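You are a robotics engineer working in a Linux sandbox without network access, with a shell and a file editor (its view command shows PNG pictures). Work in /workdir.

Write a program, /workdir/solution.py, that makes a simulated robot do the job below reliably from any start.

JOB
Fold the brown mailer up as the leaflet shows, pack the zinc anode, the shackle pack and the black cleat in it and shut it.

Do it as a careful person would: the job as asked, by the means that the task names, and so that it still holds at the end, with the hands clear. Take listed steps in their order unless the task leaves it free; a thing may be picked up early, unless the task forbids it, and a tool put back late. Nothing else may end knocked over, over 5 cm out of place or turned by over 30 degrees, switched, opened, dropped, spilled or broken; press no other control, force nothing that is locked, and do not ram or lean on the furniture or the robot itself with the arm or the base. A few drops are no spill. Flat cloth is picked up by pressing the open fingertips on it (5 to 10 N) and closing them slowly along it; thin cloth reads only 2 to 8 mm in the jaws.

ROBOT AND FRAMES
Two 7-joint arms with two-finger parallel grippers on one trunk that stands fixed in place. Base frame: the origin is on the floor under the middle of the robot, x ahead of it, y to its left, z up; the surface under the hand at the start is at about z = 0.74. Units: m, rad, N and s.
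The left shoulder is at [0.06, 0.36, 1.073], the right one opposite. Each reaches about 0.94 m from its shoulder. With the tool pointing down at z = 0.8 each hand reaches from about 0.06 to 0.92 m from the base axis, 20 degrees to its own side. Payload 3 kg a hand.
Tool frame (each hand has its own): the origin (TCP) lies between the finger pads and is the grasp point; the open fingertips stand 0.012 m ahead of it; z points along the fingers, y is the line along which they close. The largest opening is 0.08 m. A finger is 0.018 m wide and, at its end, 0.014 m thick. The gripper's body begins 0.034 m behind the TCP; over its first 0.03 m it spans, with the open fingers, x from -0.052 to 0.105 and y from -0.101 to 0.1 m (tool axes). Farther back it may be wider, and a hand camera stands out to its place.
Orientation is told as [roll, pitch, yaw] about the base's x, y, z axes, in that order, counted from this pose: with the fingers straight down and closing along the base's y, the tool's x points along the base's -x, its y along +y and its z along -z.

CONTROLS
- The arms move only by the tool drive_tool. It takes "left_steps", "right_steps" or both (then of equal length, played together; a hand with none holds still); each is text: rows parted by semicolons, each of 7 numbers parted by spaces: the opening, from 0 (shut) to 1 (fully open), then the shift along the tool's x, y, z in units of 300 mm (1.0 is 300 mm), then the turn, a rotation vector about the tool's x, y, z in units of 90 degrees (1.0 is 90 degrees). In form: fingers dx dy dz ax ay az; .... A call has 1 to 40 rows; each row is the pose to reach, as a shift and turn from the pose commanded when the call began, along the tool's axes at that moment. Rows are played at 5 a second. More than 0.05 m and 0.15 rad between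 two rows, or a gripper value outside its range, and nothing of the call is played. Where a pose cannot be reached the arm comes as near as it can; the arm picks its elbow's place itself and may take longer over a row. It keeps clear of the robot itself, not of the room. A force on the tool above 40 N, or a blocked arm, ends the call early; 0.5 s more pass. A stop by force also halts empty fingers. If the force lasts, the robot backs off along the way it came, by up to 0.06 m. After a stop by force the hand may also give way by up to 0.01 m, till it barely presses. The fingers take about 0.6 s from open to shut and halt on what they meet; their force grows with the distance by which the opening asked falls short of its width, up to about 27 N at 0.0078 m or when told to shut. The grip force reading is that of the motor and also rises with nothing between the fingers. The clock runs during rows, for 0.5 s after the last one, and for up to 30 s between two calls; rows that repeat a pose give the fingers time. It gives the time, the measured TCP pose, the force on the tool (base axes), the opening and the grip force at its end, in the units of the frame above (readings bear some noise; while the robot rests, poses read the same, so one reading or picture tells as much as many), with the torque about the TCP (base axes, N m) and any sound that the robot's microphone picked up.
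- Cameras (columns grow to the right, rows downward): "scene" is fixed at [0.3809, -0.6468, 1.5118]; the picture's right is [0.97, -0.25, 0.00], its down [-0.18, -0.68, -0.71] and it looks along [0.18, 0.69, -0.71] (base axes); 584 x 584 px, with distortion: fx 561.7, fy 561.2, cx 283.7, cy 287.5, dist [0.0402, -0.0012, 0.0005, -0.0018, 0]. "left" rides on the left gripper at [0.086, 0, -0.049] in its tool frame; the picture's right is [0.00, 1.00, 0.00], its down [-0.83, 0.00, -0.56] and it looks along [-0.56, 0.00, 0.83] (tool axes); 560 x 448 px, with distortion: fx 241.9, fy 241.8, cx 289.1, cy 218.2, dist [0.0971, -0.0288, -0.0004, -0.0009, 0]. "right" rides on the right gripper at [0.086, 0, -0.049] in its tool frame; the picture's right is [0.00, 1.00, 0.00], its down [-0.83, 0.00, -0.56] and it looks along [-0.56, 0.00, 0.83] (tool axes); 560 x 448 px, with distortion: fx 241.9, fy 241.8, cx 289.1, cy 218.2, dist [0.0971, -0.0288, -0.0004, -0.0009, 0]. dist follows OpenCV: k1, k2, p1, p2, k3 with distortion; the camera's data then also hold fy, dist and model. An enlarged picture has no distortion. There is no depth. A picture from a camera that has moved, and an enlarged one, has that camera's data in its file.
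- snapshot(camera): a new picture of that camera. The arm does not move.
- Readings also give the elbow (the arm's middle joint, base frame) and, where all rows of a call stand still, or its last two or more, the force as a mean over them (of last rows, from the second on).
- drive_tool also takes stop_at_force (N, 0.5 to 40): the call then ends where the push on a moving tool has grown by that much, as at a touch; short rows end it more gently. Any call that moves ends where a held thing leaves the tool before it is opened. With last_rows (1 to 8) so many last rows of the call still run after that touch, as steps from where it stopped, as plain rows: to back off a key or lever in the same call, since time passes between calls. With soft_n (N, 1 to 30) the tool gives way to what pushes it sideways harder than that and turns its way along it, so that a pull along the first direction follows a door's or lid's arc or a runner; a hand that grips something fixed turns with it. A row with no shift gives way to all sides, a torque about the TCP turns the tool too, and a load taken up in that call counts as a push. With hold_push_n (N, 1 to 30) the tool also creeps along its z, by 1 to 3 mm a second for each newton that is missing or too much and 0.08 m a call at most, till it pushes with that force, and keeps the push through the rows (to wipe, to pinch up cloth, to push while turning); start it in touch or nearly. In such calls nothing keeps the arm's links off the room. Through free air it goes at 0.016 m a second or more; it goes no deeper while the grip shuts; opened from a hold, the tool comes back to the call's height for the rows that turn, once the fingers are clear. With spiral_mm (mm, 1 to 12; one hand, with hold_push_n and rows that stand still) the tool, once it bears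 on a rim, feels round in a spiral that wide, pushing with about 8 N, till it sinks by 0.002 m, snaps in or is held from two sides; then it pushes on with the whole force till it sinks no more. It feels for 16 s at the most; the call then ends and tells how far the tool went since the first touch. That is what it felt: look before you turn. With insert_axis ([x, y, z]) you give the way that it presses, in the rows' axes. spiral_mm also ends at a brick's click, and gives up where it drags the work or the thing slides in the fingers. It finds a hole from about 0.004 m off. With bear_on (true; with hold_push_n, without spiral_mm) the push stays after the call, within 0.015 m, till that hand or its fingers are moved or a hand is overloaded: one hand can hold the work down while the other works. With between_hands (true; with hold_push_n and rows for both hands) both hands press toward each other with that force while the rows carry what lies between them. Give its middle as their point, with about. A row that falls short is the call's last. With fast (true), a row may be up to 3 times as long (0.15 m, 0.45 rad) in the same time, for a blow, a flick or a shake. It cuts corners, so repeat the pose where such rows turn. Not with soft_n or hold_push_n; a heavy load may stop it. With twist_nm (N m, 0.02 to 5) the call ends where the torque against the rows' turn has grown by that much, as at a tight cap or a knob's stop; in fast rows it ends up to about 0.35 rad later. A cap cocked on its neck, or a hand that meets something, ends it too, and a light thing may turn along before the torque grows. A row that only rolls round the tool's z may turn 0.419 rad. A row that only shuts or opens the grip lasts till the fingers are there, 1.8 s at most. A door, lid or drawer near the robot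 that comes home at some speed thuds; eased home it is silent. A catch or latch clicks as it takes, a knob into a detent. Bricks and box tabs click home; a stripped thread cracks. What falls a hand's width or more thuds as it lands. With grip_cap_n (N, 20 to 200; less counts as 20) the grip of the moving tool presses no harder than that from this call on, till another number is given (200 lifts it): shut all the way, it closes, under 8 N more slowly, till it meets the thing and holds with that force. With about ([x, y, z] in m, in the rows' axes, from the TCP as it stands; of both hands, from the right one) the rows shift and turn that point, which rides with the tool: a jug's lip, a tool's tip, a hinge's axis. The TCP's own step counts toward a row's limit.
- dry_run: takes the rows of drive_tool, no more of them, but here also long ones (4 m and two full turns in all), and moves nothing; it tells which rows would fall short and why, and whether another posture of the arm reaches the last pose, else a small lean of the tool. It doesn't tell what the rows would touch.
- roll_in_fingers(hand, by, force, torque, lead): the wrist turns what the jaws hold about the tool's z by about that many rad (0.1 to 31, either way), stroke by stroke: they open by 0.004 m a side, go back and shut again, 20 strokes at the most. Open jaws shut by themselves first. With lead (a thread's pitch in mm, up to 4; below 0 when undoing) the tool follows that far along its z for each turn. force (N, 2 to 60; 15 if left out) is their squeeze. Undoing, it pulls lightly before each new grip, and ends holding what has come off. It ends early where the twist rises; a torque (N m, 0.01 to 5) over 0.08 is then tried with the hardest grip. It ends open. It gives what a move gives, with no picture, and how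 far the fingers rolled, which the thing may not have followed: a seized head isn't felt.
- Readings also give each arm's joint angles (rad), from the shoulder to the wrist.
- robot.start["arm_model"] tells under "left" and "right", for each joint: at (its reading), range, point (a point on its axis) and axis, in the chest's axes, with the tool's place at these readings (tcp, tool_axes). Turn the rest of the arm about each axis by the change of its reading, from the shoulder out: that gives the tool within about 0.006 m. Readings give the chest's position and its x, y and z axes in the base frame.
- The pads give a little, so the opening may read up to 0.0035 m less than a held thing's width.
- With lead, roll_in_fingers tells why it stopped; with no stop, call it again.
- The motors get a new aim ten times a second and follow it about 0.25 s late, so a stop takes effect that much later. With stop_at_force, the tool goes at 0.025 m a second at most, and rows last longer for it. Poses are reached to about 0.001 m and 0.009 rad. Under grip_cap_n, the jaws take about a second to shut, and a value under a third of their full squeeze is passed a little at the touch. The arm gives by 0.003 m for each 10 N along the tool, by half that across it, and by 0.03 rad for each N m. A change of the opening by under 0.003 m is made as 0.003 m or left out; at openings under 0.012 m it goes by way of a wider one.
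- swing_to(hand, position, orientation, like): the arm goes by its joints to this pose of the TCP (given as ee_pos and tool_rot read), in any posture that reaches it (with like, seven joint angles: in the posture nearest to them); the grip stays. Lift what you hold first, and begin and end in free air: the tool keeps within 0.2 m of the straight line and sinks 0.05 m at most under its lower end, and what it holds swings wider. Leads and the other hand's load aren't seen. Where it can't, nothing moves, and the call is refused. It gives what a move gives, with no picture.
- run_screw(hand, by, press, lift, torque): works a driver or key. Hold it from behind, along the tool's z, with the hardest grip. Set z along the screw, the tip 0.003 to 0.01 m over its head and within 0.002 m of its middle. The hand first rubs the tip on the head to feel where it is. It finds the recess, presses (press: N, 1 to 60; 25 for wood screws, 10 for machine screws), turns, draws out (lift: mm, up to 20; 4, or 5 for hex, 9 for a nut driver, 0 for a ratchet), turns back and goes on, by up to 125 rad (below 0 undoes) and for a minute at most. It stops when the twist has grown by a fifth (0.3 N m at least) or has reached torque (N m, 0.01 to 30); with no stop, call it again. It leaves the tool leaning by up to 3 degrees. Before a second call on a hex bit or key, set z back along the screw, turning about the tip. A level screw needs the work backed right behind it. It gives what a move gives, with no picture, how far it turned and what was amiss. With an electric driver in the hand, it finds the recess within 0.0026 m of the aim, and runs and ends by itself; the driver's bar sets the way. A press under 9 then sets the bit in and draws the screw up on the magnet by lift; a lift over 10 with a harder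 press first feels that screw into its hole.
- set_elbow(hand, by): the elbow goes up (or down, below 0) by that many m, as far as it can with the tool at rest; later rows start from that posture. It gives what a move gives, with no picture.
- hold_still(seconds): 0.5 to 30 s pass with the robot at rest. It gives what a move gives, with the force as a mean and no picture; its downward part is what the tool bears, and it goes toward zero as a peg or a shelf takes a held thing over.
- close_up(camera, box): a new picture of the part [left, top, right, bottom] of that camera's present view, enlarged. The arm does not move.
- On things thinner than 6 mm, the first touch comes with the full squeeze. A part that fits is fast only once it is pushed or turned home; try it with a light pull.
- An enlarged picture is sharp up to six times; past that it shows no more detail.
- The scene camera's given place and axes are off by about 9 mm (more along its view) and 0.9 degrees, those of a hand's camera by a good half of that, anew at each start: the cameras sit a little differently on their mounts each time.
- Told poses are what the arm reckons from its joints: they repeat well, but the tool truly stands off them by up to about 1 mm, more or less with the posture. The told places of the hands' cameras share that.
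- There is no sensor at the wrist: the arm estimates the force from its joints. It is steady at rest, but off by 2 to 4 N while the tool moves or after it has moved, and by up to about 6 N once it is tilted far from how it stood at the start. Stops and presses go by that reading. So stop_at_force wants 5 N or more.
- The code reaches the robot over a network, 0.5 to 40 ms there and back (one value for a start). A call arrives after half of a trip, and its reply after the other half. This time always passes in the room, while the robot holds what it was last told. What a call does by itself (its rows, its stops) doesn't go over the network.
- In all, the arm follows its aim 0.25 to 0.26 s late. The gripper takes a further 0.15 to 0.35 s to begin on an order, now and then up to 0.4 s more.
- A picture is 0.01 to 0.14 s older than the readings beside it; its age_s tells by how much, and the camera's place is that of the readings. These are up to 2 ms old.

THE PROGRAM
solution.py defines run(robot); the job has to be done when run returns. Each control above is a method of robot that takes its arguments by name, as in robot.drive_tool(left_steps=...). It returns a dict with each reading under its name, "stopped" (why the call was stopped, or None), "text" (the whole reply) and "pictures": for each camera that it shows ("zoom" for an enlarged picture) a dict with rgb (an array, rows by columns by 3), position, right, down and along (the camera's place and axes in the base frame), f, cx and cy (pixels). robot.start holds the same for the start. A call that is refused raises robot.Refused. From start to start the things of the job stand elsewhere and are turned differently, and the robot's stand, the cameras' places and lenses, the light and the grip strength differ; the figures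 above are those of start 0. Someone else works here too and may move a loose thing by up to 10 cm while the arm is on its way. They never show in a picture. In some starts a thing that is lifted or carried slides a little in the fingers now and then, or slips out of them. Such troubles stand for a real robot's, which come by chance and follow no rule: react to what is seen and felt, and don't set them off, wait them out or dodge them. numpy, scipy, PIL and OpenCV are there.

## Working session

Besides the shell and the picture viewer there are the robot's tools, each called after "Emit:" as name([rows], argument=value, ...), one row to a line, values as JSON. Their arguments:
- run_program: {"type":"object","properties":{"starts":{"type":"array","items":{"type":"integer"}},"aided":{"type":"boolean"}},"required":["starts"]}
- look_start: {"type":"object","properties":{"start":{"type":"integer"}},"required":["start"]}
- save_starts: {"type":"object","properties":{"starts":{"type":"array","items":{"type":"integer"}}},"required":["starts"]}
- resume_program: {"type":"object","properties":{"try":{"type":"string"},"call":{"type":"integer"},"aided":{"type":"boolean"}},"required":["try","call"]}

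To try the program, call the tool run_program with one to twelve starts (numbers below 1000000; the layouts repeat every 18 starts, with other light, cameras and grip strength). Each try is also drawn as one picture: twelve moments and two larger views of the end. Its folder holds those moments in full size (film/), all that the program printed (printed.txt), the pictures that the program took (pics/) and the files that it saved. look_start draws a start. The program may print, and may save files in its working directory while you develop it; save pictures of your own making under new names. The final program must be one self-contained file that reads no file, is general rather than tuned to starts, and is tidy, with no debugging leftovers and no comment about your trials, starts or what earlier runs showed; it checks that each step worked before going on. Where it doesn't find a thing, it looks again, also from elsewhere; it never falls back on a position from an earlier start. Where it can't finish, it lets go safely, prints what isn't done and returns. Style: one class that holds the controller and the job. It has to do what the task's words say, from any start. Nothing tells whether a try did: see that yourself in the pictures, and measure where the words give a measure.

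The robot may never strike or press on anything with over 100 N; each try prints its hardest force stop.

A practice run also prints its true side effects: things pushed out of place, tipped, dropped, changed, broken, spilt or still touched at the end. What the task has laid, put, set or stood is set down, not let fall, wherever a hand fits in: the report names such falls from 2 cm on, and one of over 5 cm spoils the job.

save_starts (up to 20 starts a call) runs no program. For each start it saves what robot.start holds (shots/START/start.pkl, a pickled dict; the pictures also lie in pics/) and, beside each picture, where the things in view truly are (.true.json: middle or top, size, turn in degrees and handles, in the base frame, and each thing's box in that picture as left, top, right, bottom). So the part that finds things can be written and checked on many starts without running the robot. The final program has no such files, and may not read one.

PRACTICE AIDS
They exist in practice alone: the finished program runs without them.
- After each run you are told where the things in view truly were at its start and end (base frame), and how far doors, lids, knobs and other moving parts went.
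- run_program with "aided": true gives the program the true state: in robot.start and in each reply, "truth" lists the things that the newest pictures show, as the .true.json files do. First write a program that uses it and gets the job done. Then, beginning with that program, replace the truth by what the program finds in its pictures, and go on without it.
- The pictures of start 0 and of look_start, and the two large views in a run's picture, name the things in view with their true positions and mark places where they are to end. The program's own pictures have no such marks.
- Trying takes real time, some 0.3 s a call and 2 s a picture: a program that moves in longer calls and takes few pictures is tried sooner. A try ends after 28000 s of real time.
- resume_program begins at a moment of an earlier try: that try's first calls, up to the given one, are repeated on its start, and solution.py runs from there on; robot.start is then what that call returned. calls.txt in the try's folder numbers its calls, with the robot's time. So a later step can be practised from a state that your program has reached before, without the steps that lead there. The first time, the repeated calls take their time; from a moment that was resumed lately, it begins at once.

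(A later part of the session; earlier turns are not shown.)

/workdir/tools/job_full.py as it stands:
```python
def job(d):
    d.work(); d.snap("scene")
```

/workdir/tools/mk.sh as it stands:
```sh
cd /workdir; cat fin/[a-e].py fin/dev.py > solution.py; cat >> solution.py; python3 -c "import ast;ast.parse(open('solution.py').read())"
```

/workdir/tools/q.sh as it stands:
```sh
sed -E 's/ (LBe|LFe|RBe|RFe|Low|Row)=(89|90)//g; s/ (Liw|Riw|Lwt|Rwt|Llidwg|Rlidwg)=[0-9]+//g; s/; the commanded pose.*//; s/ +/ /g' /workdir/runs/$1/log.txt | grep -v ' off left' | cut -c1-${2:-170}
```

Emit:
resume_program(try="057_start57", call=65, aided=true)

```text
start 57: the program ran to its end; ended at 373 s after 100 calls; force stops 0; side effects: none; picture: runs/063_start57/film.png
truly, at the start (base frame, m): brown mailer middle [0.503, -0.053, 0.741], turned -16.0 degrees; zinc anode middle [0.36, 0.155, 0.748], turned -118.0 degrees; brown mailer inside top [0.504, -0.049, 0.743], turned -16.0 degrees; shackle pack middle [0.372, -0.266, 0.748], turned -45.0 degrees; black cleat middle [0.446, 0.288, 0.748], turned 16.0 degrees; brown mailer right front ear middle [0.588, -0.166, 0.741], turned to -0.0 degrees (shut 90.0, open 0.0); brown mailer tuck flap middle [0.573, 0.187, 0.741], turned to -0.0 degrees (shut 90.0, open 0.0); brown mailer left lid wing middle [0.45, 0.14, 0.741], turned to 0.0 degrees (shut 90.0, open 0.0); brown mailer front wall middle [0.479, -0.135, 0.741], turned to 0.0 degrees (shut 90.0, open 0.0); brown mailer right outer wall middle [0.623, -0.088, 0.741], turned to -0.0 degrees (shut 90.0, open 0.0); brown mailer right wall top middle [0.656, -0.098, 0.741], turned to 0.0 degrees (shut 90.0, open 0.0); brown mailer right inner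 wall middle [0.689, -0.108, 0.741], turned to 0.0 degrees (shut 90.0, open 0.0); brown mailer lid middle [0.55, 0.11, 0.741], turned to -0.0 degrees (shut 90.0, open 0.0); red pouring cup middle [0.605, 0.398, 0.77], turned -90.0 degrees; brown mailer left back ear middle [0.417, 0.06, 0.741], turned to 0.0 degrees (shut 90.0, open 0.0); brown mailer back wall middle [0.527, 0.029, 0.741], turned to -0.0 degrees (shut 90.0, open 0.0)
truly, at the end (base frame, m): brown mailer middle [0.54, -0.021, 0.741], turned -90.0 degrees; zinc anode middle [0.594, 0.27, 0.748], turned 0.0 degrees; brown mailer inside top [0.544, -0.021, 0.743], turned -90.0 degrees; shackle pack middle [0.409, -0.32, 0.748], turned 0.0 degrees; black cleat middle [0.419, 0.27, 0.748], turned 0.0 degrees; wing nut middle [0.465, 0.43, 0.751], turned -90.0 degrees; wing nut middle [0.525, 0.43, 0.751], turned -75.0 degrees; red pouring cup middle [0.605, 0.398, 0.77], turned -90.0 degrees; green fin core middle [0.374, 0.459, 0.749], turned -90.0 degrees; white vent tube middle [0.605, 0.452, 0.775], turned -90.0 degrees; brown mailer right inner wall middle [0.541, -0.215, 0.742], turned to 0.1 degrees (shut 90.0, open 0.0); brown mailer right front ear middle [0.483, -0.134, 0.771], turned to -0.3 degrees (shut 90.0, open 0.0); brown mailer right lid wing middle [0.633, -0.126, 0.851], turned to 0.3 degrees (shut 90.0, open 0.0); brown mailer right wall top middle [0.541, -0.181, 0.742], turned to -0.1 degrees (shut 90.0, open 0.0); brass bush middle [0.46, 0.525, 0.749], turned -90.0 degrees; brown mailer left inner wall middle [0.54, 0.173, 0.742], turned to 0.0 degrees (shut 90.0, open 0.0)
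truly, parts that move: brown mailer right front ear turns from 90 (shut) to 0 (open) degrees: -0 at the start, -13.1 to 1.2 on the way, -0.3 at the end; brown mailer tuck flap turns from 90 (shut) to 0 (open) degrees: -0 at the start, -0.2 to 4.3 on the way, 1.1 at the end; brown mailer left lid wing turns from 90 (shut) to 0 (open) degrees: 0 at the start, 0 to 0.1 on the way, 0.1 at the end; brown mailer front wall turns from 90 (shut) to 0 (open) degrees: 0 at the start, 0 to 141.3 on the way, 84.1 at the end; brown mailer right outer wall turns from 90 (shut) to 0 (open) degrees: -0 at the start, -1 to 0.3 on the way, 0.2 at the end; brown mailer right wall top turns from 90 (shut) to 0 (open) degrees: 0 at the start, -0.4 to 0.7 on the way, -0.1 at the end; brown mailer right inner wall turns from 90 (shut) to 0 (open) degrees: 0 at the start, 0 to 0.8 on the way, 0.1 at the end; brown mailer lid turns from 90 (shut) to 0 (open) degrees: -0 at the start, -0.1 to 12 on the way, -0.1 at the end
```

```bash
cd /workdir; bash tools/q.sh 063_start57 150 | grep -v ' off ' | sed 's/| l(.*//'
```

```text
#10 located 0.85 t133 | d(0.2 -0.4 1) -0.1 t0 at [ 0.343 -0.021] -89.9 
#19 press 0.0035 t154 | d(0.2 1.6 0) -0.1 t0 
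#20 front 145 t161 Fw=140 LFe=-8 RFe=-8 | d(0.2 3.6 0) 0.9 t0 
#22 front done t178 Fw=84 | d(0.2 4.6 0) 0.9 t0 
#28 located 1.00 t192 Fw=84 | d(-0.4 0.4 1) 0.3 t0 at [ 0.347 -0.021] -89.3 
#29 card [0.09 0.07 0.07 0.07 0.06 0.09 0.07] t195 | d(-0.4 0.4 1) 0.3 t0 
#34 RETRY test t211 Fw=90 | d(-0.7 0.0 1) -0.3 t0 
#39 located 0.81 t220 Fw=84 | d(0.9 0.1 1) -0.1 t0 at [ 0.435 -0.069] 0.1 
#46 carried t241 Fw=84 | d(1.9 0.7 0) 0.0 t0 at [ 0.524 -0.02 ] 70.0 
#49 located 1.00 t248 Fw=84 | d(-0.5 -0.1 0) 0.3 t0 at [ 0.524 -0.017] 69.7 
#56 press 0.0050 t258 Fw=84 | d(-0.5 -0.1 1) 0.3 t0 
#61 back 142 t277 Bw=138 Fw=84 LBe=-2 lid=10 RBe=-2 | d(2.9 -9.5 0) 1.3 t0 
#63 back done t294 Bw=80 Fw=84 | d(2.9 -9.5 1) 1.3 t0 
#69 located 1.00 t309 Bw=80 Fw=84 | d(-0.3 -0.1 1) 0.5 t0 at [ 0.533 -0.019] 71.5 
#70 card [0.62 0.62 0.64 0.63 0.59 0.62 0.62 0.62] t312 | d(-0.3 -0.1 1) 0.5 t0 
#75 RETRY test t325 Bw=73 Fw=90 | d(0.8 -0.6 1) 0.1 t0 
#80 located 0.80 t334 Bw=73 Fw=84 | d(1.1 -0.8 0) 0.6 t0 at [ 0.44 -0.069] 7.4 
#87 carried t352 Bw=71 Fw=84 | d(1.0 -0.0 0) 0.0 t0 at [ 0.54 -0.02] -90.0 
#90 located 1.00 t359 Bw=71 Fw=84 | d(0.5 0.1 0) 0.0 t0 at [ 0.54 -0.021] -90.0 
#93 not located 0.26 t364 Bw=71 Fw=84 | d(75.4 -130.2 0) -60.0 t0 
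#95 not located 0.29 t366 Fw=84 | d(75.4 -130.2 0) -60.0 t0 
#97 located 0.79 t367 | d(0.6 0.6 0) 0.0 t0 at [ 0.539 -0.02 ] -90.0 
#99 located 1.00 t370 Bw=71 | d(0.8 0.5 0) -0.0 t0 at [ 0.54 -0.02] -90.0 
```

```bash
cd /workdir; bash tools/mk.sh < tools/job_full.py
```

```text
(no output)
```

Emit:
run_program(starts=[59,60,62,64,66,67,68,69,70,71,75,79], aided=true)

```text
start 59: the program ran to its end; ended at 930 s after 429 calls; force stops 1, the hardest at 40 N; side effects: none; picture: runs/064_start59/film.png
truly, at the start (base frame, m): brown mailer middle [0.52, -0.03, 0.741], turned 15.0 degrees; zinc anode middle [0.709, 0.176, 0.748], turned -131.0 degrees; brown mailer inside top [0.519, -0.026, 0.743], turned 15.0 degrees; shackle pack middle [0.663, -0.258, 0.748], turned 72.0 degrees; black cleat middle [0.568, 0.273, 0.748], turned 134.0 degrees; brown mailer tuck flap middle [0.455, 0.211, 0.741], turned to -0.0 degrees (shut 90.0, open 0.0); brown mailer lid middle [0.476, 0.134, 0.741], turned to -0.0 degrees (shut 90.0, open 0.0); brown mailer right lid wing middle [0.577, 0.161, 0.741], turned to 0.0 degrees (shut 90.0, open 0.0); brown mailer left lid wing middle [0.374, 0.107, 0.741], turned to 0.0 degrees (shut 90.0, open 0.0); brown mailer back wall middle [0.498, 0.053, 0.741], turned to -0.0 degrees (shut 90.0, open 0.0); mailer leaflet middle [0.871, -0.076, 0.873], turned -88.0 degrees; brown mailer right back ear middle [0.608, 0.081, 0.741], turned to 0.0 degrees (shut 90.0, open 0.0); brown mailer right front ear middle [0.652, -0.082, 0.741], turned to -0.0 degrees (shut 90.0, open 0.0); wing nut middle [0.515, 0.48, 0.751], turned -90.0 degrees; brown mailer left back ear middle [0.388, 0.022, 0.741], turned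 to 0.0 degrees (shut 90.0, open 0.0); brown mailer front wall middle [0.542, -0.112, 0.741], turned to 0.0 degrees (shut 90.0, open 0.0)
truly, at the end (base frame, m): brown mailer middle [0.54, 0.011, 0.741], turned -92.0 degrees; black cleat middle [0.548, 0.055, 0.751], turned 178.0 degrees; wing nut middle [0.515, 0.48, 0.751], turned -90.0 degrees; brown mailer left wall top middle [0.542, 0.101, 0.805], turned to 80.8 degrees (shut 90.0, open 0.0); green fin core middle [0.424, 0.509, 0.749], turned -90.0 degrees; glass cloth middle [0.475, -0.536, 0.757], its own corners [[0.55, -0.486, 0.743], [0.516, -0.606, 0.741], [0.542, -0.646, 0.758], [0.341, -0.476, 0.742]], 33% lying open; wing nut middle [0.575, 0.48, 0.751], turned -75.0 degrees; brown mailer right wall top middle [0.537, -0.079, 0.805], turned to 81.1 degrees (shut 90.0, open 0.0); brown mailer left outer wall middle [0.542, 0.104, 0.773], turned to 89.6 degrees (shut 90.0, open 0.0); red pouring cup middle [0.655, 0.448, 0.77], turned -90.0 degrees; brown mailer left inner wall middle [0.542, 0.097, 0.775], turned to 98.5 degrees (shut 90.0, open 0.0); brown mailer right outer wall middle [0.537, -0.083, 0.773], turned to 89.6 degrees (shut 90.0, open 0.0); brass bush middle [0.51, 0.575, 0.749], turned -90.0 degrees; brass bush middle [0.565, 0.575, 0.749], turned -90.0 degrees; drilled block middle [0.655, 0.52, 0.749], turned -90.0 degrees; brown mailer lid middle [0.54, 0.011, 0.803], turned to 90.1 degrees (shut 90.0, open 0.0)
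truly, parts that move: brown mailer tuck flap turns from 90 (shut) to 0 (open) degrees: -0 at the start, -0.4 to 117.1 on the way, 89.6 at the end; brown mailer lid turns from 90 (shut) to 0 (open) degrees: -0 at the start, -1 to 90.1 on the way, 90.1 at the end; brown mailer right lid wing turns from 90 (shut) to 0 (open) degrees: 0 at the start, -0.6 to 166.4 on the way, 92.3 at the end; brown mailer left lid wing turns from 90 (shut) to 0 (open) degrees: 0 at the start, 0 to 161.3 on the way, 93.8 at the end; brown mailer back wall turns from 90 (shut) to 0 (open) degrees: -0 at the start, -0 to 138.2 on the way, 91.1 at the end; brown mailer right back ear turns from 90 (shut) to 0 (open) degrees: 0 at the start, -5.1 to 142.8 on the way, 89.5 at the end; brown mailer right front ear turns from 90 (shut) to 0 (open) degrees: -0 at the start, -12.6 to 150 on the way, 89.5 at the end; brown mailer left back ear turns from 90 (shut) to 0 (open) degrees: 0 at the start, -5.1 to 140.3 on the way, 89.5 at the end
The mailer is folded, packed and shut.

start 60: the program ran to its end; ended at 834 s after 385 calls; force stops 0; side effects: none; picture: runs/064_start60/film.png
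truly, at the start (base frame, m): brown mailer middle [0.501, -0.023, 0.741], turned -154.0 degrees; zinc anode middle [0.551, 0.382, 0.748], turned -148.0 degrees; brown mailer inside top [0.503, -0.027, 0.743], turned -154.0 degrees; shackle pack middle [0.552, -0.381, 0.748], turned 128.0 degrees; black cleat middle [0.717, 0.338, 0.748], turned -39.0 degrees; brown mailer tuck flap middle [0.611, -0.248, 0.741], turned to -0.0 degrees (shut 90.0, open 0.0); brown mailer lid middle [0.576, -0.176, 0.741], turned to -0.0 degrees (shut 90.0, open 0.0); brown mailer left lid wing middle [0.67, -0.13, 0.741], turned to 0.0 degrees (shut 90.0, open 0.0); brown mailer back wall middle [0.539, -0.1, 0.741], turned to -0.0 degrees (shut 90.0, open 0.0); brown mailer left back ear middle [0.641, -0.049, 0.741], turned to 0.0 degrees (shut 90.0, open 0.0); brown mailer right lid wing middle [0.481, -0.222, 0.741], turned to 0.0 degrees (shut 90.0, open 0.0); red pouring cup middle [0.655, 0.498, 0.77], turned -90.0 degrees; wing nut middle [0.575, 0.53, 0.751], turned -75.0 degrees; brown mailer left front ear middle [0.567, 0.102, 0.741], turned to -0.0 degrees (shut 90.0, open 0.0); wing nut middle [0.515, 0.53, 0.751], turned -90.0 degrees; brown mailer right back ear middle [0.436, -0.149, 0.741], turned to 0.0 degrees (shut 90.0, open 0.0)
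truly, at the end (base frame, m): brown mailer middle [0.537, 0.05, 0.741], turned -90.0 degrees; zinc anode middle [0.54, 0.058, 0.751], turned 180.0 degrees; brown mailer inside top [0.541, 0.05, 0.743], turned -90.0 degrees; shackle pack middle [0.544, 0.016, 0.751], turned 180.0 degrees; brown mailer left wall top middle [0.536, 0.14, 0.805], turned to 82.4 degrees (shut 90.0, open 0.0); glass cloth middle [0.475, -0.486, 0.757], its own corners [[0.55, -0.436, 0.743], [0.516, -0.556, 0.741], [0.542, -0.596, 0.758], [0.341, -0.426, 0.742]], 33% lying open; brown mailer tuck flap middle [0.591, 0.05, 0.937], turned to 1.0 degrees (shut 90.0, open 0.0); brown mailer left outer wall middle [0.536, 0.143, 0.773], turned to 89.6 degrees (shut 90.0, open 0.0); brown mailer left inner wall middle [0.536, 0.136, 0.774], turned to 96.8 degrees (shut 90.0, open 0.0); brown mailer left back ear middle [0.567, 0.14, 0.772], turned to 89.5 degrees (shut 90.0, open 0.0); wing nut middle [0.515, 0.53, 0.751], turned -90.0 degrees; brown mailer right lid wing middle [0.592, -0.055, 0.857], turned to -0.1 degrees (shut 90.0, open 0.0); brown mailer lid middle [0.592, 0.05, 0.857], turned to 0.8 degrees (shut 90.0, open 0.0); green fin core middle [0.424, 0.559, 0.749], turned -90.0 degrees; wing nut middle [0.575, 0.53, 0.751], turned -75.0 degrees; brown mailer right wall top middle [0.537, -0.041, 0.805], turned to 81.1 degrees (shut 90.0, open 0.0)
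truly, parts that move: brown mailer tuck flap turns from 90 (shut) to 0 (open) degrees: -0 at the start, -0.2 to 4.3 on the way, 1 at the end; brown mailer lid turns from 90 (shut) to 0 (open) degrees: -0 at the start, -0.4 to 12.1 on the way, 0.8 at the end; brown mailer left lid wing turns from 90 (shut) to 0 (open) degrees: 0 at the start, 0 to 0.2 on the way, 0.2 at the end; brown mailer back wall turns from 90 (shut) to 0 (open) degrees: -0 at the start, -0 to 138.2 on the way, 89.3 at the end; brown mailer left back ear turns from 90 (shut) to 0 (open) degrees: 0 at the start, -5.2 to 141.3 on the way, 89.5 at the end; brown mailer right lid wing turns from 90 (shut) to 0 (open) degrees: 0 at the start, -0.6 to 0.9 on the way, -0.1 at the end; brown mailer left front ear turns from 90 (shut) to 0 (open) degrees: -0 at the start, -13 to 148.5 on the way, 89.5 at the end; brown mailer right back ear turns from 90 (shut) to 0 (open) degrees: 0 at the start, -5.2 to 142.4 on the way, 89.5 at the end
Stopped, because a pose is out of reach. Not done: pack the black cleat; fold the lid's right wing; fold the lid's left wing; shut the lid.

start 62: the program ran to its end; ended at 889 s after 398 calls; force stops 0; side effects: none; picture: runs/064_start62/film.png
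truly, at the start (base frame, m): brown mailer middle [0.606, -0.002, 0.741], turned 106.0 degrees; zinc anode middle [0.631, 0.295, 0.748], turned -30.0 degrees; brown mailer inside top [0.602, -0.003, 0.743], turned 106.0 degrees; shackle pack middle [0.416, -0.361, 0.748], turned 68.0 degrees; black cleat middle [0.418, 0.168, 0.748], turned -109.0 degrees; brown mailer right front ear middle [0.656, 0.13, 0.741], turned to -0.0 degrees (shut 90.0, open 0.0); brown mailer right inner wall middle [0.553, 0.184, 0.741], turned to 0.0 degrees (shut 90.0, open 0.0); brown mailer right wall top middle [0.563, 0.152, 0.741], turned to 0.0 degrees (shut 90.0, open 0.0); red pouring cup middle [0.655, 0.398, 0.77], turned -90.0 degrees; brown mailer right outer wall middle [0.572, 0.118, 0.741], turned to -0.0 degrees (shut 90.0, open 0.0); brown mailer left lid wing middle [0.472, -0.15, 0.741], turned to 0.0 degrees (shut 90.0, open 0.0); white vent tube middle [0.655, 0.452, 0.775], turned -90.0 degrees; brown mailer left back ear middle [0.556, -0.135, 0.741], turned to 0.0 degrees (shut 90.0, open 0.0); wing nut middle [0.575, 0.43, 0.751], turned -75.0 degrees; brown mailer front wall middle [0.688, 0.021, 0.741], turned to 0.0 degrees (shut 90.0, open 0.0); brown mailer right back ear middle [0.494, 0.084, 0.741], turned to 0.0 degrees (shut 90.0, open 0.0)
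truly, at the end (base frame, m): brown mailer middle [0.544, -0.021, 0.741], turned -91.0 degrees; black cleat middle [0.551, 0.023, 0.751], turned -1.0 degrees; wing nut middle [0.515, 0.43, 0.751], turned -90.0 degrees; green fin core middle [0.424, 0.459, 0.749], turned -90.0 degrees; brown mailer right wall top middle [0.543, -0.111, 0.805], turned to 81.7 degrees (shut 90.0, open 0.0); wing nut middle [0.575, 0.43, 0.751], turned -75.0 degrees; red pouring cup middle [0.655, 0.398, 0.77], turned -90.0 degrees; brass bush middle [0.51, 0.525, 0.749], turned -90.0 degrees; brown mailer right outer wall middle [0.543, -0.114, 0.773], turned to 89.6 degrees (shut 90.0, open 0.0); white vent tube middle [0.655, 0.452, 0.775], turned -90.0 degrees; brown mailer right lid wing middle [0.544, -0.101, 0.78], turned to 94.2 degrees (shut 90.0, open 0.0); brown mailer right inner wall middle [0.543, -0.107, 0.775], turned to 97.6 degrees (shut 90.0, open 0.0); brown mailer left wall top middle [0.545, 0.07, 0.805], turned to 83.4 degrees (shut 90.0, open 0.0); brass bush middle [0.565, 0.525, 0.749], turned -90.0 degrees; glass cloth middle [0.475, -0.586, 0.757], its own corners [[0.55, -0.536, 0.743], [0.516, -0.656, 0.741], [0.542, -0.696, 0.758], [0.341, -0.526, 0.742]], 33% lying open; brown mailer left outer wall middle [0.545, 0.073, 0.773], turned to 89.6 degrees (shut 90.0, open 0.0)
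truly, parts that move: brown mailer right front ear turns from 90 (shut) to 0 (open) degrees: -0 at the start, -13.7 to 149.8 on the way, 89.5 at the end; brown mailer right inner wall turns from 90 (shut) to 0 (open) degrees: 0 at the start, -0.1 to 108.3 on the way, 97.6 at the end; brown mailer right wall top turns from 90 (shut) to 0 (open) degrees: 0 at the start, -0.4 to 98.5 on the way, 81.7 at the end; brown mailer right outer wall turns from 90 (shut) to 0 (open) degrees: -0 at the start, -1.9 to 89.9 on the way, 89.6 at the end; brown mailer left lid wing turns from 90 (shut) to 0 (open) degrees: 0 at the start, 0 to 164.9 on the way, 91.6 at the end; brown mailer left back ear turns from 90 (shut) to 0 (open) degrees: 0 at the start, -4.5 to 140.8 on the way, 89.5 at the end; brown mailer front wall turns from 90 (shut) to 0 (open) degrees: 0 at the start, -0.1 to 141.5 on the way, 89.2 at the end; brown mailer right back ear turns from 90 (shut) to 0 (open) degrees: 0 at the start, -4.5 to 142.3 on the way, 89.5 at the end
The mailer is folded, packed and shut.

start 64: the program ran to its end; ended at 895 s after 417 calls; force stops 0; side effects: none; picture: runs/064_start64/film.png
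truly, at the start (base frame, m): brown mailer middle [0.59, -0.002, 0.741], turned -90.0 degrees; zinc anode middle [0.448, 0.302, 0.748], turned -159.0 degrees; brown mailer inside top [0.594, -0.002, 0.743], turned -90.0 degrees; shackle pack middle [0.516, -0.316, 0.748], turned 101.0 degrees; black cleat middle [0.468, 0.173, 0.748], turned -102.0 degrees; brown mailer left inner wall middle [0.59, 0.192, 0.741], turned to 0.0 degrees (shut 90.0, open 0.0); brown mailer left wall top middle [0.59, 0.158, 0.741], turned to 0.0 degrees (shut 90.0, open 0.0); red pouring cup middle [0.705, 0.448, 0.77], turned -90.0 degrees; brown mailer left outer wall middle [0.59, 0.123, 0.741], turned to -0.0 degrees (shut 90.0, open 0.0); brown mailer right wall top middle [0.59, -0.162, 0.741], turned to 0.0 degrees (shut 90.0, open 0.0); brown mailer right inner wall middle [0.59, -0.196, 0.741], turned to 0.0 degrees (shut 90.0, open 0.0); brown mailer right outer wall middle [0.59, -0.127, 0.741], turned to -0.0 degrees (shut 90.0, open 0.0); brown mailer right front ear middle [0.505, -0.115, 0.741], turned to -0.0 degrees (shut 90.0, open 0.0); brown mailer left back ear middle [0.674, 0.112, 0.741], turned to 0.0 degrees (shut 90.0, open 0.0); wing nut middle [0.625, 0.48, 0.751], turned -75.0 degrees; brown mailer left front ear middle [0.505, 0.112, 0.741], turned to -0.0 degrees (shut 90.0, open 0.0)
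truly, at the end (base frame, m): black cleat middle [0.551, 0.049, 0.751], turned -4.0 degrees; brown mailer left wall top middle [0.549, 0.099, 0.805], turned to 81.7 degrees (shut 90.0, open 0.0); green fin core middle [0.474, 0.509, 0.749], turned -90.0 degrees; wing nut middle [0.565, 0.48, 0.751], turned -90.0 degrees; brown mailer right wall top middle [0.539, -0.082, 0.805], turned to 80.9 degrees (shut 90.0, open 0.0); glass cloth middle [0.525, -0.536, 0.757], its own corners [[0.6, -0.486, 0.743], [0.566, -0.606, 0.741], [0.592, -0.646, 0.758], [0.391, -0.476, 0.742]], 33% lying open; brown mailer left inner wall middle [0.548, 0.095, 0.775], turned to 97.6 degrees (shut 90.0, open 0.0); brown mailer right outer wall middle [0.539, -0.085, 0.773], turned to 89.6 degrees (shut 90.0, open 0.0); wing nut middle [0.625, 0.48, 0.751], turned -75.0 degrees; brown mailer right lid wing middle [0.54, -0.072, 0.78], turned to 92.9 degrees (shut 90.0, open 0.0); red pouring cup middle [0.705, 0.448, 0.77], turned -90.0 degrees; brass bush middle [0.56, 0.575, 0.749], turned -90.0 degrees; white vent tube middle [0.705, 0.502, 0.775], turned -90.0 degrees; brown mailer lid middle [0.544, 0.008, 0.803], turned to 89.9 degrees (shut 90.0, open 0.0); brown mailer tuck flap middle [0.492, 0.011, 0.774], turned to 89.7 degrees (shut 90.0, open 0.0); brown mailer front wall middle [0.489, 0.011, 0.773], turned to 89.2 degrees (shut 90.0, open 0.0)
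truly, parts that move: brown mailer left inner wall turns from 90 (shut) to 0 (open) degrees: 0 at the start, 0 to 103 on the way, 97.6 at the end; brown mailer left wall top turns from 90 (shut) to 0 (open) degrees: 0 at the start, 0 to 94.1 on the way, 81.7 at the end; brown mailer left outer wall turns from 90 (shut) to 0 (open) degrees: -0 at the start, -0 to 90.4 on the way, 89.6 at the end; brown mailer right wall top turns from 90 (shut) to 0 (open) degrees: 0 at the start, -0.3 to 98.5 on the way, 80.9 at the end; brown mailer right inner wall turns from 90 (shut) to 0 (open) degrees: 0 at the start, 0 to 109.6 on the way, 98.4 at the end; brown mailer right outer wall turns from 90 (shut) to 0 (open) degrees: -0 at the start, -1.1 to 89.9 on the way, 89.6 at the end; brown mailer right front ear turns from 90 (shut) to 0 (open) degrees: -0 at the start, -12.5 to 148 on the way, 89.5 at the end; brown mailer left back ear turns from 90 (shut) to 0 (open) degrees: 0 at the start, -4.1 to 140 on the way, 89.5 at the end
The mailer is folded, packed and shut.

start 66: the program ran to its end; ended at 906 s after 424 calls; force stops 1, the hardest at 40 N; side effects: none; picture: runs/064_start66/film.png
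truly, at the start (base frame, m): brown mailer middle [0.611, 0.034, 0.741], turned -125.0 degrees; zinc anode middle [0.504, 0.241, 0.748], turned -25.0 degrees; brown mailer inside top [0.615, 0.031, 0.743], turned -125.0 degrees; shackle pack middle [0.6, -0.266, 0.748], turned -81.0 degrees; black cleat middle [0.607, 0.264, 0.748], turned -175.0 degrees; brown mailer right inner wall middle [0.499, -0.125, 0.741], turned to 0.0 degrees (shut 90.0, open 0.0); brown mailer right wall top middle [0.519, -0.097, 0.741], turned to 0.0 degrees (shut 90.0, open 0.0); brown mailer right back ear middle [0.614, -0.108, 0.741], turned to 0.0 degrees (shut 90.0, open 0.0); brown mailer right outer wall middle [0.539, -0.068, 0.741], turned to -0.0 degrees (shut 90.0, open 0.0); brown mailer right lid wing middle [0.689, -0.15, 0.741], turned to 0.0 degrees (shut 90.0, open 0.0); brown mailer right front ear middle [0.477, -0.011, 0.741], turned to -0.0 degrees (shut 90.0, open 0.0); brown mailer back wall middle [0.681, -0.016, 0.741], turned to -0.0 degrees (shut 90.0, open 0.0); brown mailer left front ear middle [0.608, 0.175, 0.741], turned to -0.0 degrees (shut 90.0, open 0.0); brown mailer lid middle [0.75, -0.064, 0.741], turned to -0.0 degrees (shut 90.0, open 0.0); green fin core middle [0.524, 0.509, 0.749], turned -90.0 degrees; brown mailer front wall middle [0.542, 0.083, 0.741], turned to 0.0 degrees (shut 90.0, open 0.0)
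truly, at the end (base frame, m): black cleat middle [0.55, 0.052, 0.751], turned -177.0 degrees; brown mailer left wall top middle [0.541, 0.099, 0.805], turned to 80.8 degrees (shut 90.0, open 0.0); green fin core middle [0.524, 0.509, 0.749], turned -90.0 degrees; brown mailer right wall top middle [0.549, -0.082, 0.805], turned to 82.2 degrees (shut 90.0, open 0.0); brown mailer left outer wall middle [0.541, 0.102, 0.773], turned to 89.6 degrees (shut 90.0, open 0.0); brown mailer left inner wall middle [0.541, 0.095, 0.775], turned to 98.4 degrees (shut 90.0, open 0.0); wing nut middle [0.615, 0.48, 0.751], turned -90.0 degrees; glass cloth middle [0.575, -0.536, 0.757], its own corners [[0.65, -0.486, 0.743], [0.616, -0.606, 0.741], [0.642, -0.646, 0.758], [0.441, -0.476, 0.742]], 33% lying open; brown mailer right outer wall middle [0.549, -0.085, 0.773], turned to 89.6 degrees (shut 90.0, open 0.0); wing nut middle [0.675, 0.48, 0.751], turned -75.0 degrees; brown mailer lid middle [0.546, 0.009, 0.803], turned to 90.3 degrees (shut 90.0, open 0.0); brass bush middle [0.61, 0.575, 0.749], turned -90.0 degrees; brown mailer tuck flap middle [0.494, 0.006, 0.774], turned to 89.3 degrees (shut 90.0, open 0.0); brown mailer front wall middle [0.491, 0.006, 0.773], turned to 89.4 degrees (shut 90.0, open 0.0); red pouring cup middle [0.755, 0.448, 0.77], turned -90.0 degrees; brass bush middle [0.665, 0.575, 0.749], turned -90.0 degrees
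truly, parts that move: brown mailer right inner wall turns from 90 (shut) to 0 (open) degrees: 0 at the start, 0 to 105.5 on the way, 97.1 at the end; brown mailer right wall top turns from 90 (shut) to 0 (open) degrees: 0 at the start, -0.4 to 98.3 on the way, 82.2 at the end; brown mailer right back ear turns from 90 (shut) to 0 (open) degrees: 0 at the start, -5.7 to 139.8 on the way, 89.5 at the end; brown mailer right outer wall turns from 90 (shut) to 0 (open) degrees: -0 at the start, -1.1 to 89.8 on the way, 89.6 at the end; brown mailer right lid wing turns from 90 (shut) to 0 (open) degrees: 0 at the start, -0.5 to 165 on the way, 92.7 at the end; brown mailer right front ear turns from 90 (shut) to 0 (open) degrees: -0 at the start, -11.8 to 149.9 on the way, 89.5 at the end; brown mailer back wall turns from 90 (shut) to 0 (open) degrees: -0 at the start, -0 to 138.5 on the way, 90.9 at the end; brown mailer left front ear turns from 90 (shut) to 0 (open) degrees: -0 at the start, -11.8 to 148.1 on the way, 89.5 at the end
The mailer is folded, packed and shut.

start 67: the program ran to its end; ended at 945 s after 423 calls; force stops 0; side effects: none; picture: runs/064_start67/film.png
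truly, at the start (base frame, m): brown mailer middle [0.55, 0.04, 0.741], turned 125.0 degrees; zinc anode middle [0.464, 0.41, 0.748], turned -45.0 degrees; brown mailer inside top [0.546, 0.037, 0.743], turned 125.0 degrees; shackle pack middle [0.706, -0.241, 0.748], turned -40.0 degrees; black cleat middle [0.655, 0.396, 0.748], turned -111.0 degrees; brown mailer back wall middle [0.48, -0.009, 0.741], turned to -0.0 degrees (shut 90.0, open 0.0); brown mailer lid middle [0.411, -0.058, 0.741], turned to -0.0 degrees (shut 90.0, open 0.0); brown mailer left lid wing middle [0.471, -0.144, 0.741], turned to 0.0 degrees (shut 90.0, open 0.0); brown mailer left back ear middle [0.546, -0.102, 0.741], turned to 0.0 degrees (shut 90.0, open 0.0); brown mailer tuck flap middle [0.345, -0.104, 0.741], turned to -0.0 degrees (shut 90.0, open 0.0); wing nut middle [0.565, 0.53, 0.751], turned -90.0 degrees; brown mailer left outer wall middle [0.621, -0.063, 0.741], turned to -0.0 degrees (shut 90.0, open 0.0); brown mailer left wall top middle [0.641, -0.091, 0.741], turned to 0.0 degrees (shut 90.0, open 0.0); brown mailer right lid wing middle [0.35, 0.028, 0.741], turned to 0.0 degrees (shut 90.0, open 0.0); wing nut middle [0.625, 0.53, 0.751], turned -75.0 degrees; brown mailer right back ear middle [0.415, 0.085, 0.741], turned to 0.0 degrees (shut 90.0, open 0.0)
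truly, at the end (base frame, m): brown mailer middle [0.548, 0.05, 0.741], turned -93.0 degrees; black cleat middle [0.556, 0.094, 0.751], turned -3.0 degrees; brown mailer left wall top middle [0.551, 0.14, 0.805], turned to 79.9 degrees (shut 90.0, open 0.0); glass cloth middle [0.525, -0.486, 0.757], its own corners [[0.6, -0.436, 0.743], [0.566, -0.556, 0.741], [0.592, -0.596, 0.758], [0.391, -0.426, 0.742]], 33% lying open; brown mailer left outer wall middle [0.552, 0.144, 0.773], turned to 89.6 degrees (shut 90.0, open 0.0); brown mailer left inner wall middle [0.551, 0.136, 0.775], turned to 99.3 degrees (shut 90.0, open 0.0); wing nut middle [0.565, 0.53, 0.751], turned -90.0 degrees; green fin core middle [0.474, 0.559, 0.749], turned -90.0 degrees; brown mailer lid middle [0.548, 0.05, 0.803], turned to 90.0 degrees (shut 90.0, open 0.0); brown mailer right wall top middle [0.544, -0.04, 0.805], turned to 80.5 degrees (shut 90.0, open 0.0); brown mailer tuck flap middle [0.496, 0.052, 0.774], turned to 89.6 degrees (shut 90.0, open 0.0); brown mailer front wall middle [0.493, 0.052, 0.773], turned to 89.2 degrees (shut 90.0, open 0.0); wing nut middle [0.625, 0.53, 0.751], turned -75.0 degrees; brown mailer right outer wall middle [0.543, -0.043, 0.773], turned to 89.6 degrees (shut 90.0, open 0.0); red pouring cup middle [0.705, 0.498, 0.77], turned -90.0 degrees; brown mailer back wall middle [0.601, 0.048, 0.773], turned to 91.1 degrees (shut 90.0, open 0.0)
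truly, parts that move: brown mailer back wall turns from 90 (shut) to 0 (open) degrees: -0 at the start, -0 to 138 on the way, 91.1 at the end; brown mailer lid turns from 90 (shut) to 0 (open) degrees: -0 at the start, -1 to 90 on the way, 90 at the end; brown mailer left lid wing turns from 90 (shut) to 0 (open) degrees: 0 at the start, 0 to 163.5 on the way, 92.8 at the end; brown mailer left back ear turns from 90 (shut) to 0 (open) degrees: 0 at the start, -4.9 to 139.8 on the way, 89.5 at the end; brown mailer tuck flap turns from 90 (shut) to 0 (open) degrees: -0 at the start, -0.6 to 116.9 on the way, 89.6 at the end; brown mailer left outer wall turns from 90 (shut) to 0 (open) degrees: -0 at the start, -0 to 90.4 on the way, 89.6 at the end; brown mailer left wall top turns from 90 (shut) to 0 (open) degrees: 0 at the start, 0 to 91.9 on the way, 79.9 at the end; brown mailer right lid wing turns from 90 (shut) to 0 (open) degrees: 0 at the start, -0.9 to 166.2 on the way, 91.6 at the end
The mailer is folded, packed and shut.

start 68: the program ran to its end; ended at 876 s after 397 calls; force stops 0; side effects: none; picture: runs/064_start68/film.png
truly, at the start (base frame, m): brown mailer middle [0.685, 0.112, 0.741], turned -164.0 degrees; zinc anode middle [0.766, 0.275, 0.748], turned -10.0 degrees; brown mailer inside top [0.686, 0.108, 0.743], turned -164.0 degrees; shackle pack middle [0.531, -0.236, 0.748], turned 173.0 degrees; black cleat middle [0.733, 0.417, 0.748], turned -148.0 degrees; brown mailer right front ear middle [0.553, 0.161, 0.741], turned to -0.0 degrees (shut 90.0, open 0.0); brown mailer right inner wall middle [0.499, 0.058, 0.741], turned to 0.0 degrees (shut 90.0, open 0.0); brown mailer right wall top middle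 [0.532, 0.068, 0.741], turned to 0.0 degrees (shut 90.0, open 0.0); brown mailer right back ear middle [0.599, -0.001, 0.741], turned to 0.0 degrees (shut 90.0, open 0.0); brown mailer front wall middle [0.662, 0.194, 0.741], turned to 0.0 degrees (shut 90.0, open 0.0); brown mailer right outer wall middle [0.565, 0.077, 0.741], turned to -0.0 degrees (shut 90.0, open 0.0); brown mailer right lid wing middle [0.631, -0.08, 0.741], turned to 0.0 degrees (shut 90.0, open 0.0); wing nut middle [0.615, 0.53, 0.751], turned -90.0 degrees; green fin core middle [0.524, 0.559, 0.749], turned -90.0 degrees; brown mailer left front ear middle [0.771, 0.224, 0.741], turned to -0.0 degrees (shut 90.0, open 0.0)
truly, at the end (base frame, m): black cleat middle [0.553, 0.092, 0.751], turned 178.0 degrees; brown mailer left wall top middle [0.549, 0.142, 0.805], turned to 82.0 degrees (shut 90.0, open 0.0); brown mailer left inner wall middle [0.549, 0.138, 0.774], turned to 97.3 degrees (shut 90.0, open 0.0); glass cloth middle [0.575, -0.486, 0.757], its own corners [[0.65, -0.436, 0.743], [0.616, -0.556, 0.741], [0.642, -0.596, 0.758], [0.441, -0.426, 0.742]], 33% lying open; brown mailer lid middle [0.546, 0.052, 0.803], turned to 90.4 degrees (shut 90.0, open 0.0); green fin core middle [0.524, 0.559, 0.749], turned -90.0 degrees; brown mailer tuck flap middle [0.495, 0.054, 0.774], turned to 89.2 degrees (shut 90.0, open 0.0); brown mailer front wall middle [0.492, 0.054, 0.773], turned to 89.5 degrees (shut 90.0, open 0.0); brown mailer right wall top middle [0.543, -0.038, 0.805], turned to 81.0 degrees (shut 90.0, open 0.0); brown mailer right outer wall middle [0.542, -0.041, 0.773], turned to 89.6 degrees (shut 90.0, open 0.0); wing nut middle [0.675, 0.53, 0.751], turned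 -75.0 degrees; red pouring cup middle [0.755, 0.498, 0.77], turned -90.0 degrees
truly, parts that move: brown mailer right front ear turns from 90 (shut) to 0 (open) degrees: -0 at the start, -11 to 148.9 on the way, 89.5 at the end; brown mailer right inner wall turns from 90 (shut) to 0 (open) degrees: 0 at the start, 0 to 109.7 on the way, 98.3 at the end; brown mailer right wall top turns from 90 (shut) to 0 (open) degrees: 0 at the start, -0.4 to 98.8 on the way, 81 at the end; brown mailer right back ear turns from 90 (shut) to 0 (open) degrees: 0 at the start, -5.3 to 138.7 on the way, 89.5 at the end; brown mailer front wall turns from 90 (shut) to 0 (open) degrees: 0 at the start, -0.1 to 140.2 on the way, 89.5 at the end; brown mailer right outer wall turns from 90 (shut) to 0 (open) degrees: -0 at the start, -1.4 to 89.9 on the way, 89.6 at the end; brown mailer right lid wing turns from 90 (shut) to 0 (open) degrees: 0 at the start, -0.7 to 158.5 on the way, 92.1 at the end; brown mailer left front ear turns from 90 (shut) to 0 (open) degrees: -0 at the start, -11 to 150 on the way, 89.5 at the end
The mailer is folded, packed and shut.

start 69: the program ran to its end; ended at 865 s after 399 calls; force stops 0; side effects: none; picture: runs/064_start69/film.png
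truly, at the start (base frame, m): brown mailer middle [0.52, 0.006, 0.741], turned -91.0 degrees; zinc anode middle [0.544, 0.326, 0.748], turned 111.0 degrees; brown mailer inside top [0.524, 0.006, 0.743], turned -91.0 degrees; shackle pack middle [0.606, -0.294, 0.748], turned -60.0 degrees; black cleat middle [0.814, 0.29, 0.748], turned -176.0 degrees; brown mailer right back ear middle [0.602, -0.109, 0.741], turned to 0.0 degrees (shut 90.0, open 0.0); brown mailer right lid wing middle [0.688, -0.102, 0.741], turned to 0.0 degrees (shut 90.0, open 0.0); brown mailer right wall top middle [0.517, -0.154, 0.741], turned to 0.0 degrees (shut 90.0, open 0.0); brown mailer right inner wall middle [0.517, -0.188, 0.741], turned to 0.0 degrees (shut 90.0, open 0.0); brown mailer right outer wall middle [0.518, -0.119, 0.741], turned to -0.0 degrees (shut 90.0, open 0.0); brown mailer left inner wall middle [0.523, 0.2, 0.741], turned to 0.0 degrees (shut 90.0, open 0.0); brown mailer left wall top middle [0.522, 0.166, 0.741], turned to 0.0 degrees (shut 90.0, open 0.0); brown mailer back wall middle [0.605, 0.004, 0.741], turned to -0.0 degrees (shut 90.0, open 0.0); brown mailer lid middle [0.689, 0.003, 0.741], turned to -0.0 degrees (shut 90.0, open 0.0); wing nut middle [0.565, 0.48, 0.751], turned -90.0 degrees; green fin core middle [0.474, 0.509, 0.749], turned -90.0 degrees
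truly, at the end (base frame, m): black cleat middle [0.554, 0.05, 0.751], turned 177.0 degrees; brown mailer left wall top middle [0.55, 0.099, 0.805], turned to 80.3 degrees (shut 90.0, open 0.0); green fin core middle [0.474, 0.509, 0.749], turned -90.0 degrees; wing nut middle [0.565, 0.48, 0.751], turned -90.0 degrees; brown mailer right wall top middle [0.542, -0.081, 0.805], turned to 80.9 degrees (shut 90.0, open 0.0); glass cloth middle [0.525, -0.536, 0.757], its own corners [[0.6, -0.486, 0.743], [0.566, -0.606, 0.741], [0.592, -0.646, 0.758], [0.391, -0.476, 0.742]], 33% lying open; brown mailer left inner wall middle [0.55, 0.095, 0.775], turned to 98.9 degrees (shut 90.0, open 0.0); brown mailer right outer wall middle [0.542, -0.084, 0.773], turned to 89.6 degrees (shut 90.0, open 0.0); wing nut middle [0.625, 0.48, 0.751], turned -75.0 degrees; brown mailer right lid wing middle [0.543, -0.072, 0.78], turned to 92.7 degrees (shut 90.0, open 0.0); red pouring cup middle [0.705, 0.448, 0.77], turned -90.0 degrees; brass bush middle [0.56, 0.575, 0.749], turned -90.0 degrees; white vent tube middle [0.705, 0.502, 0.775], turned -90.0 degrees; brown mailer lid middle [0.547, 0.009, 0.803], turned to 90.4 degrees (shut 90.0, open 0.0); brown mailer tuck flap middle [0.495, 0.011, 0.774], turned to 89.2 degrees (shut 90.0, open 0.0); brass bush middle [0.615, 0.575, 0.749], turned -90.0 degrees
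truly, parts that move: brown mailer right back ear turns from 90 (shut) to 0 (open) degrees: 0 at the start, -5.1 to 139.2 on the way, 89.5 at the end; brown mailer right lid wing turns from 90 (shut) to 0 (open) degrees: 0 at the start, -0.8 to 160.2 on the way, 92.7 at the end; brown mailer right wall top turns from 90 (shut) to 0 (open) degrees: 0 at the start, -0.4 to 98.2 on the way, 80.9 at the end; brown mailer right inner wall turns from 90 (shut) to 0 (open) degrees: 0 at the start, 0 to 104.2 on the way, 98.3 at the end; brown mailer right outer wall turns from 90 (shut) to 0 (open) degrees: -0 at the start, -1.3 to 89.8 on the way, 89.6 at the end; brown mailer left inner wall turns from 90 (shut) to 0 (open) degrees: 0 at the start, -0.1 to 109.5 on the way, 98.9 at the end; brown mailer left wall top turns from 90 (shut) to 0 (open) degrees: 0 at the start, 0 to 90.9 on the way, 80.3 at the end; brown mailer back wall turns from 90 (shut) to 0 (open) degrees: -0 at the start, -0 to 138.1 on the way, 90.9 at the end
The mailer is folded, packed and shut.

start 70: the program ran to its end; ended at 989 s after 461 calls; force stops 1, the hardest at 40 N; side effects: none; picture: runs/064_start70/film.png
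truly, at the start (base frame, m): brown mailer middle [0.592, -0.08, 0.741], turned 120.0 degrees; zinc anode middle [0.696, 0.234, 0.748], turned -20.0 degrees; brown mailer inside top [0.589, -0.082, 0.743], turned 120.0 degrees; shackle pack middle [0.526, -0.354, 0.748], turned -173.0 degrees; black cleat middle [0.597, 0.279, 0.748], turned 119.0 degrees; brown mailer left lid wing middle [0.497, -0.255, 0.741], turned to 0.0 degrees (shut 90.0, open 0.0); brown mailer left back ear middle [0.576, -0.22, 0.741], turned to 0.0 degrees (shut 90.0, open 0.0); brown mailer left wall top middle [0.671, -0.219, 0.741], turned to 0.0 degrees (shut 90.0, open 0.0); brown mailer left inner wall middle [0.688, -0.248, 0.741], turned to 0.0 degrees (shut 90.0, open 0.0); brown mailer right inner wall middle [0.496, 0.089, 0.741], turned to 0.0 degrees (shut 90.0, open 0.0); brown mailer left outer wall middle [0.654, -0.188, 0.741], turned to -0.0 degrees (shut 90.0, open 0.0); brown mailer lid middle [0.445, -0.164, 0.741], turned to -0.0 degrees (shut 90.0, open 0.0); brown mailer right wall top middle [0.513, 0.059, 0.741], turned to 0.0 degrees (shut 90.0, open 0.0); brown mailer back wall middle [0.518, -0.122, 0.741], turned to -0.0 degrees (shut 90.0, open 0.0); brown mailer tuck flap middle [0.375, -0.204, 0.741], turned to -0.0 degrees (shut 90.0, open 0.0); brown mailer right outer wall middle [0.53, 0.029, 0.741], turned to -0.0 degrees (shut 90.0, open 0.0)
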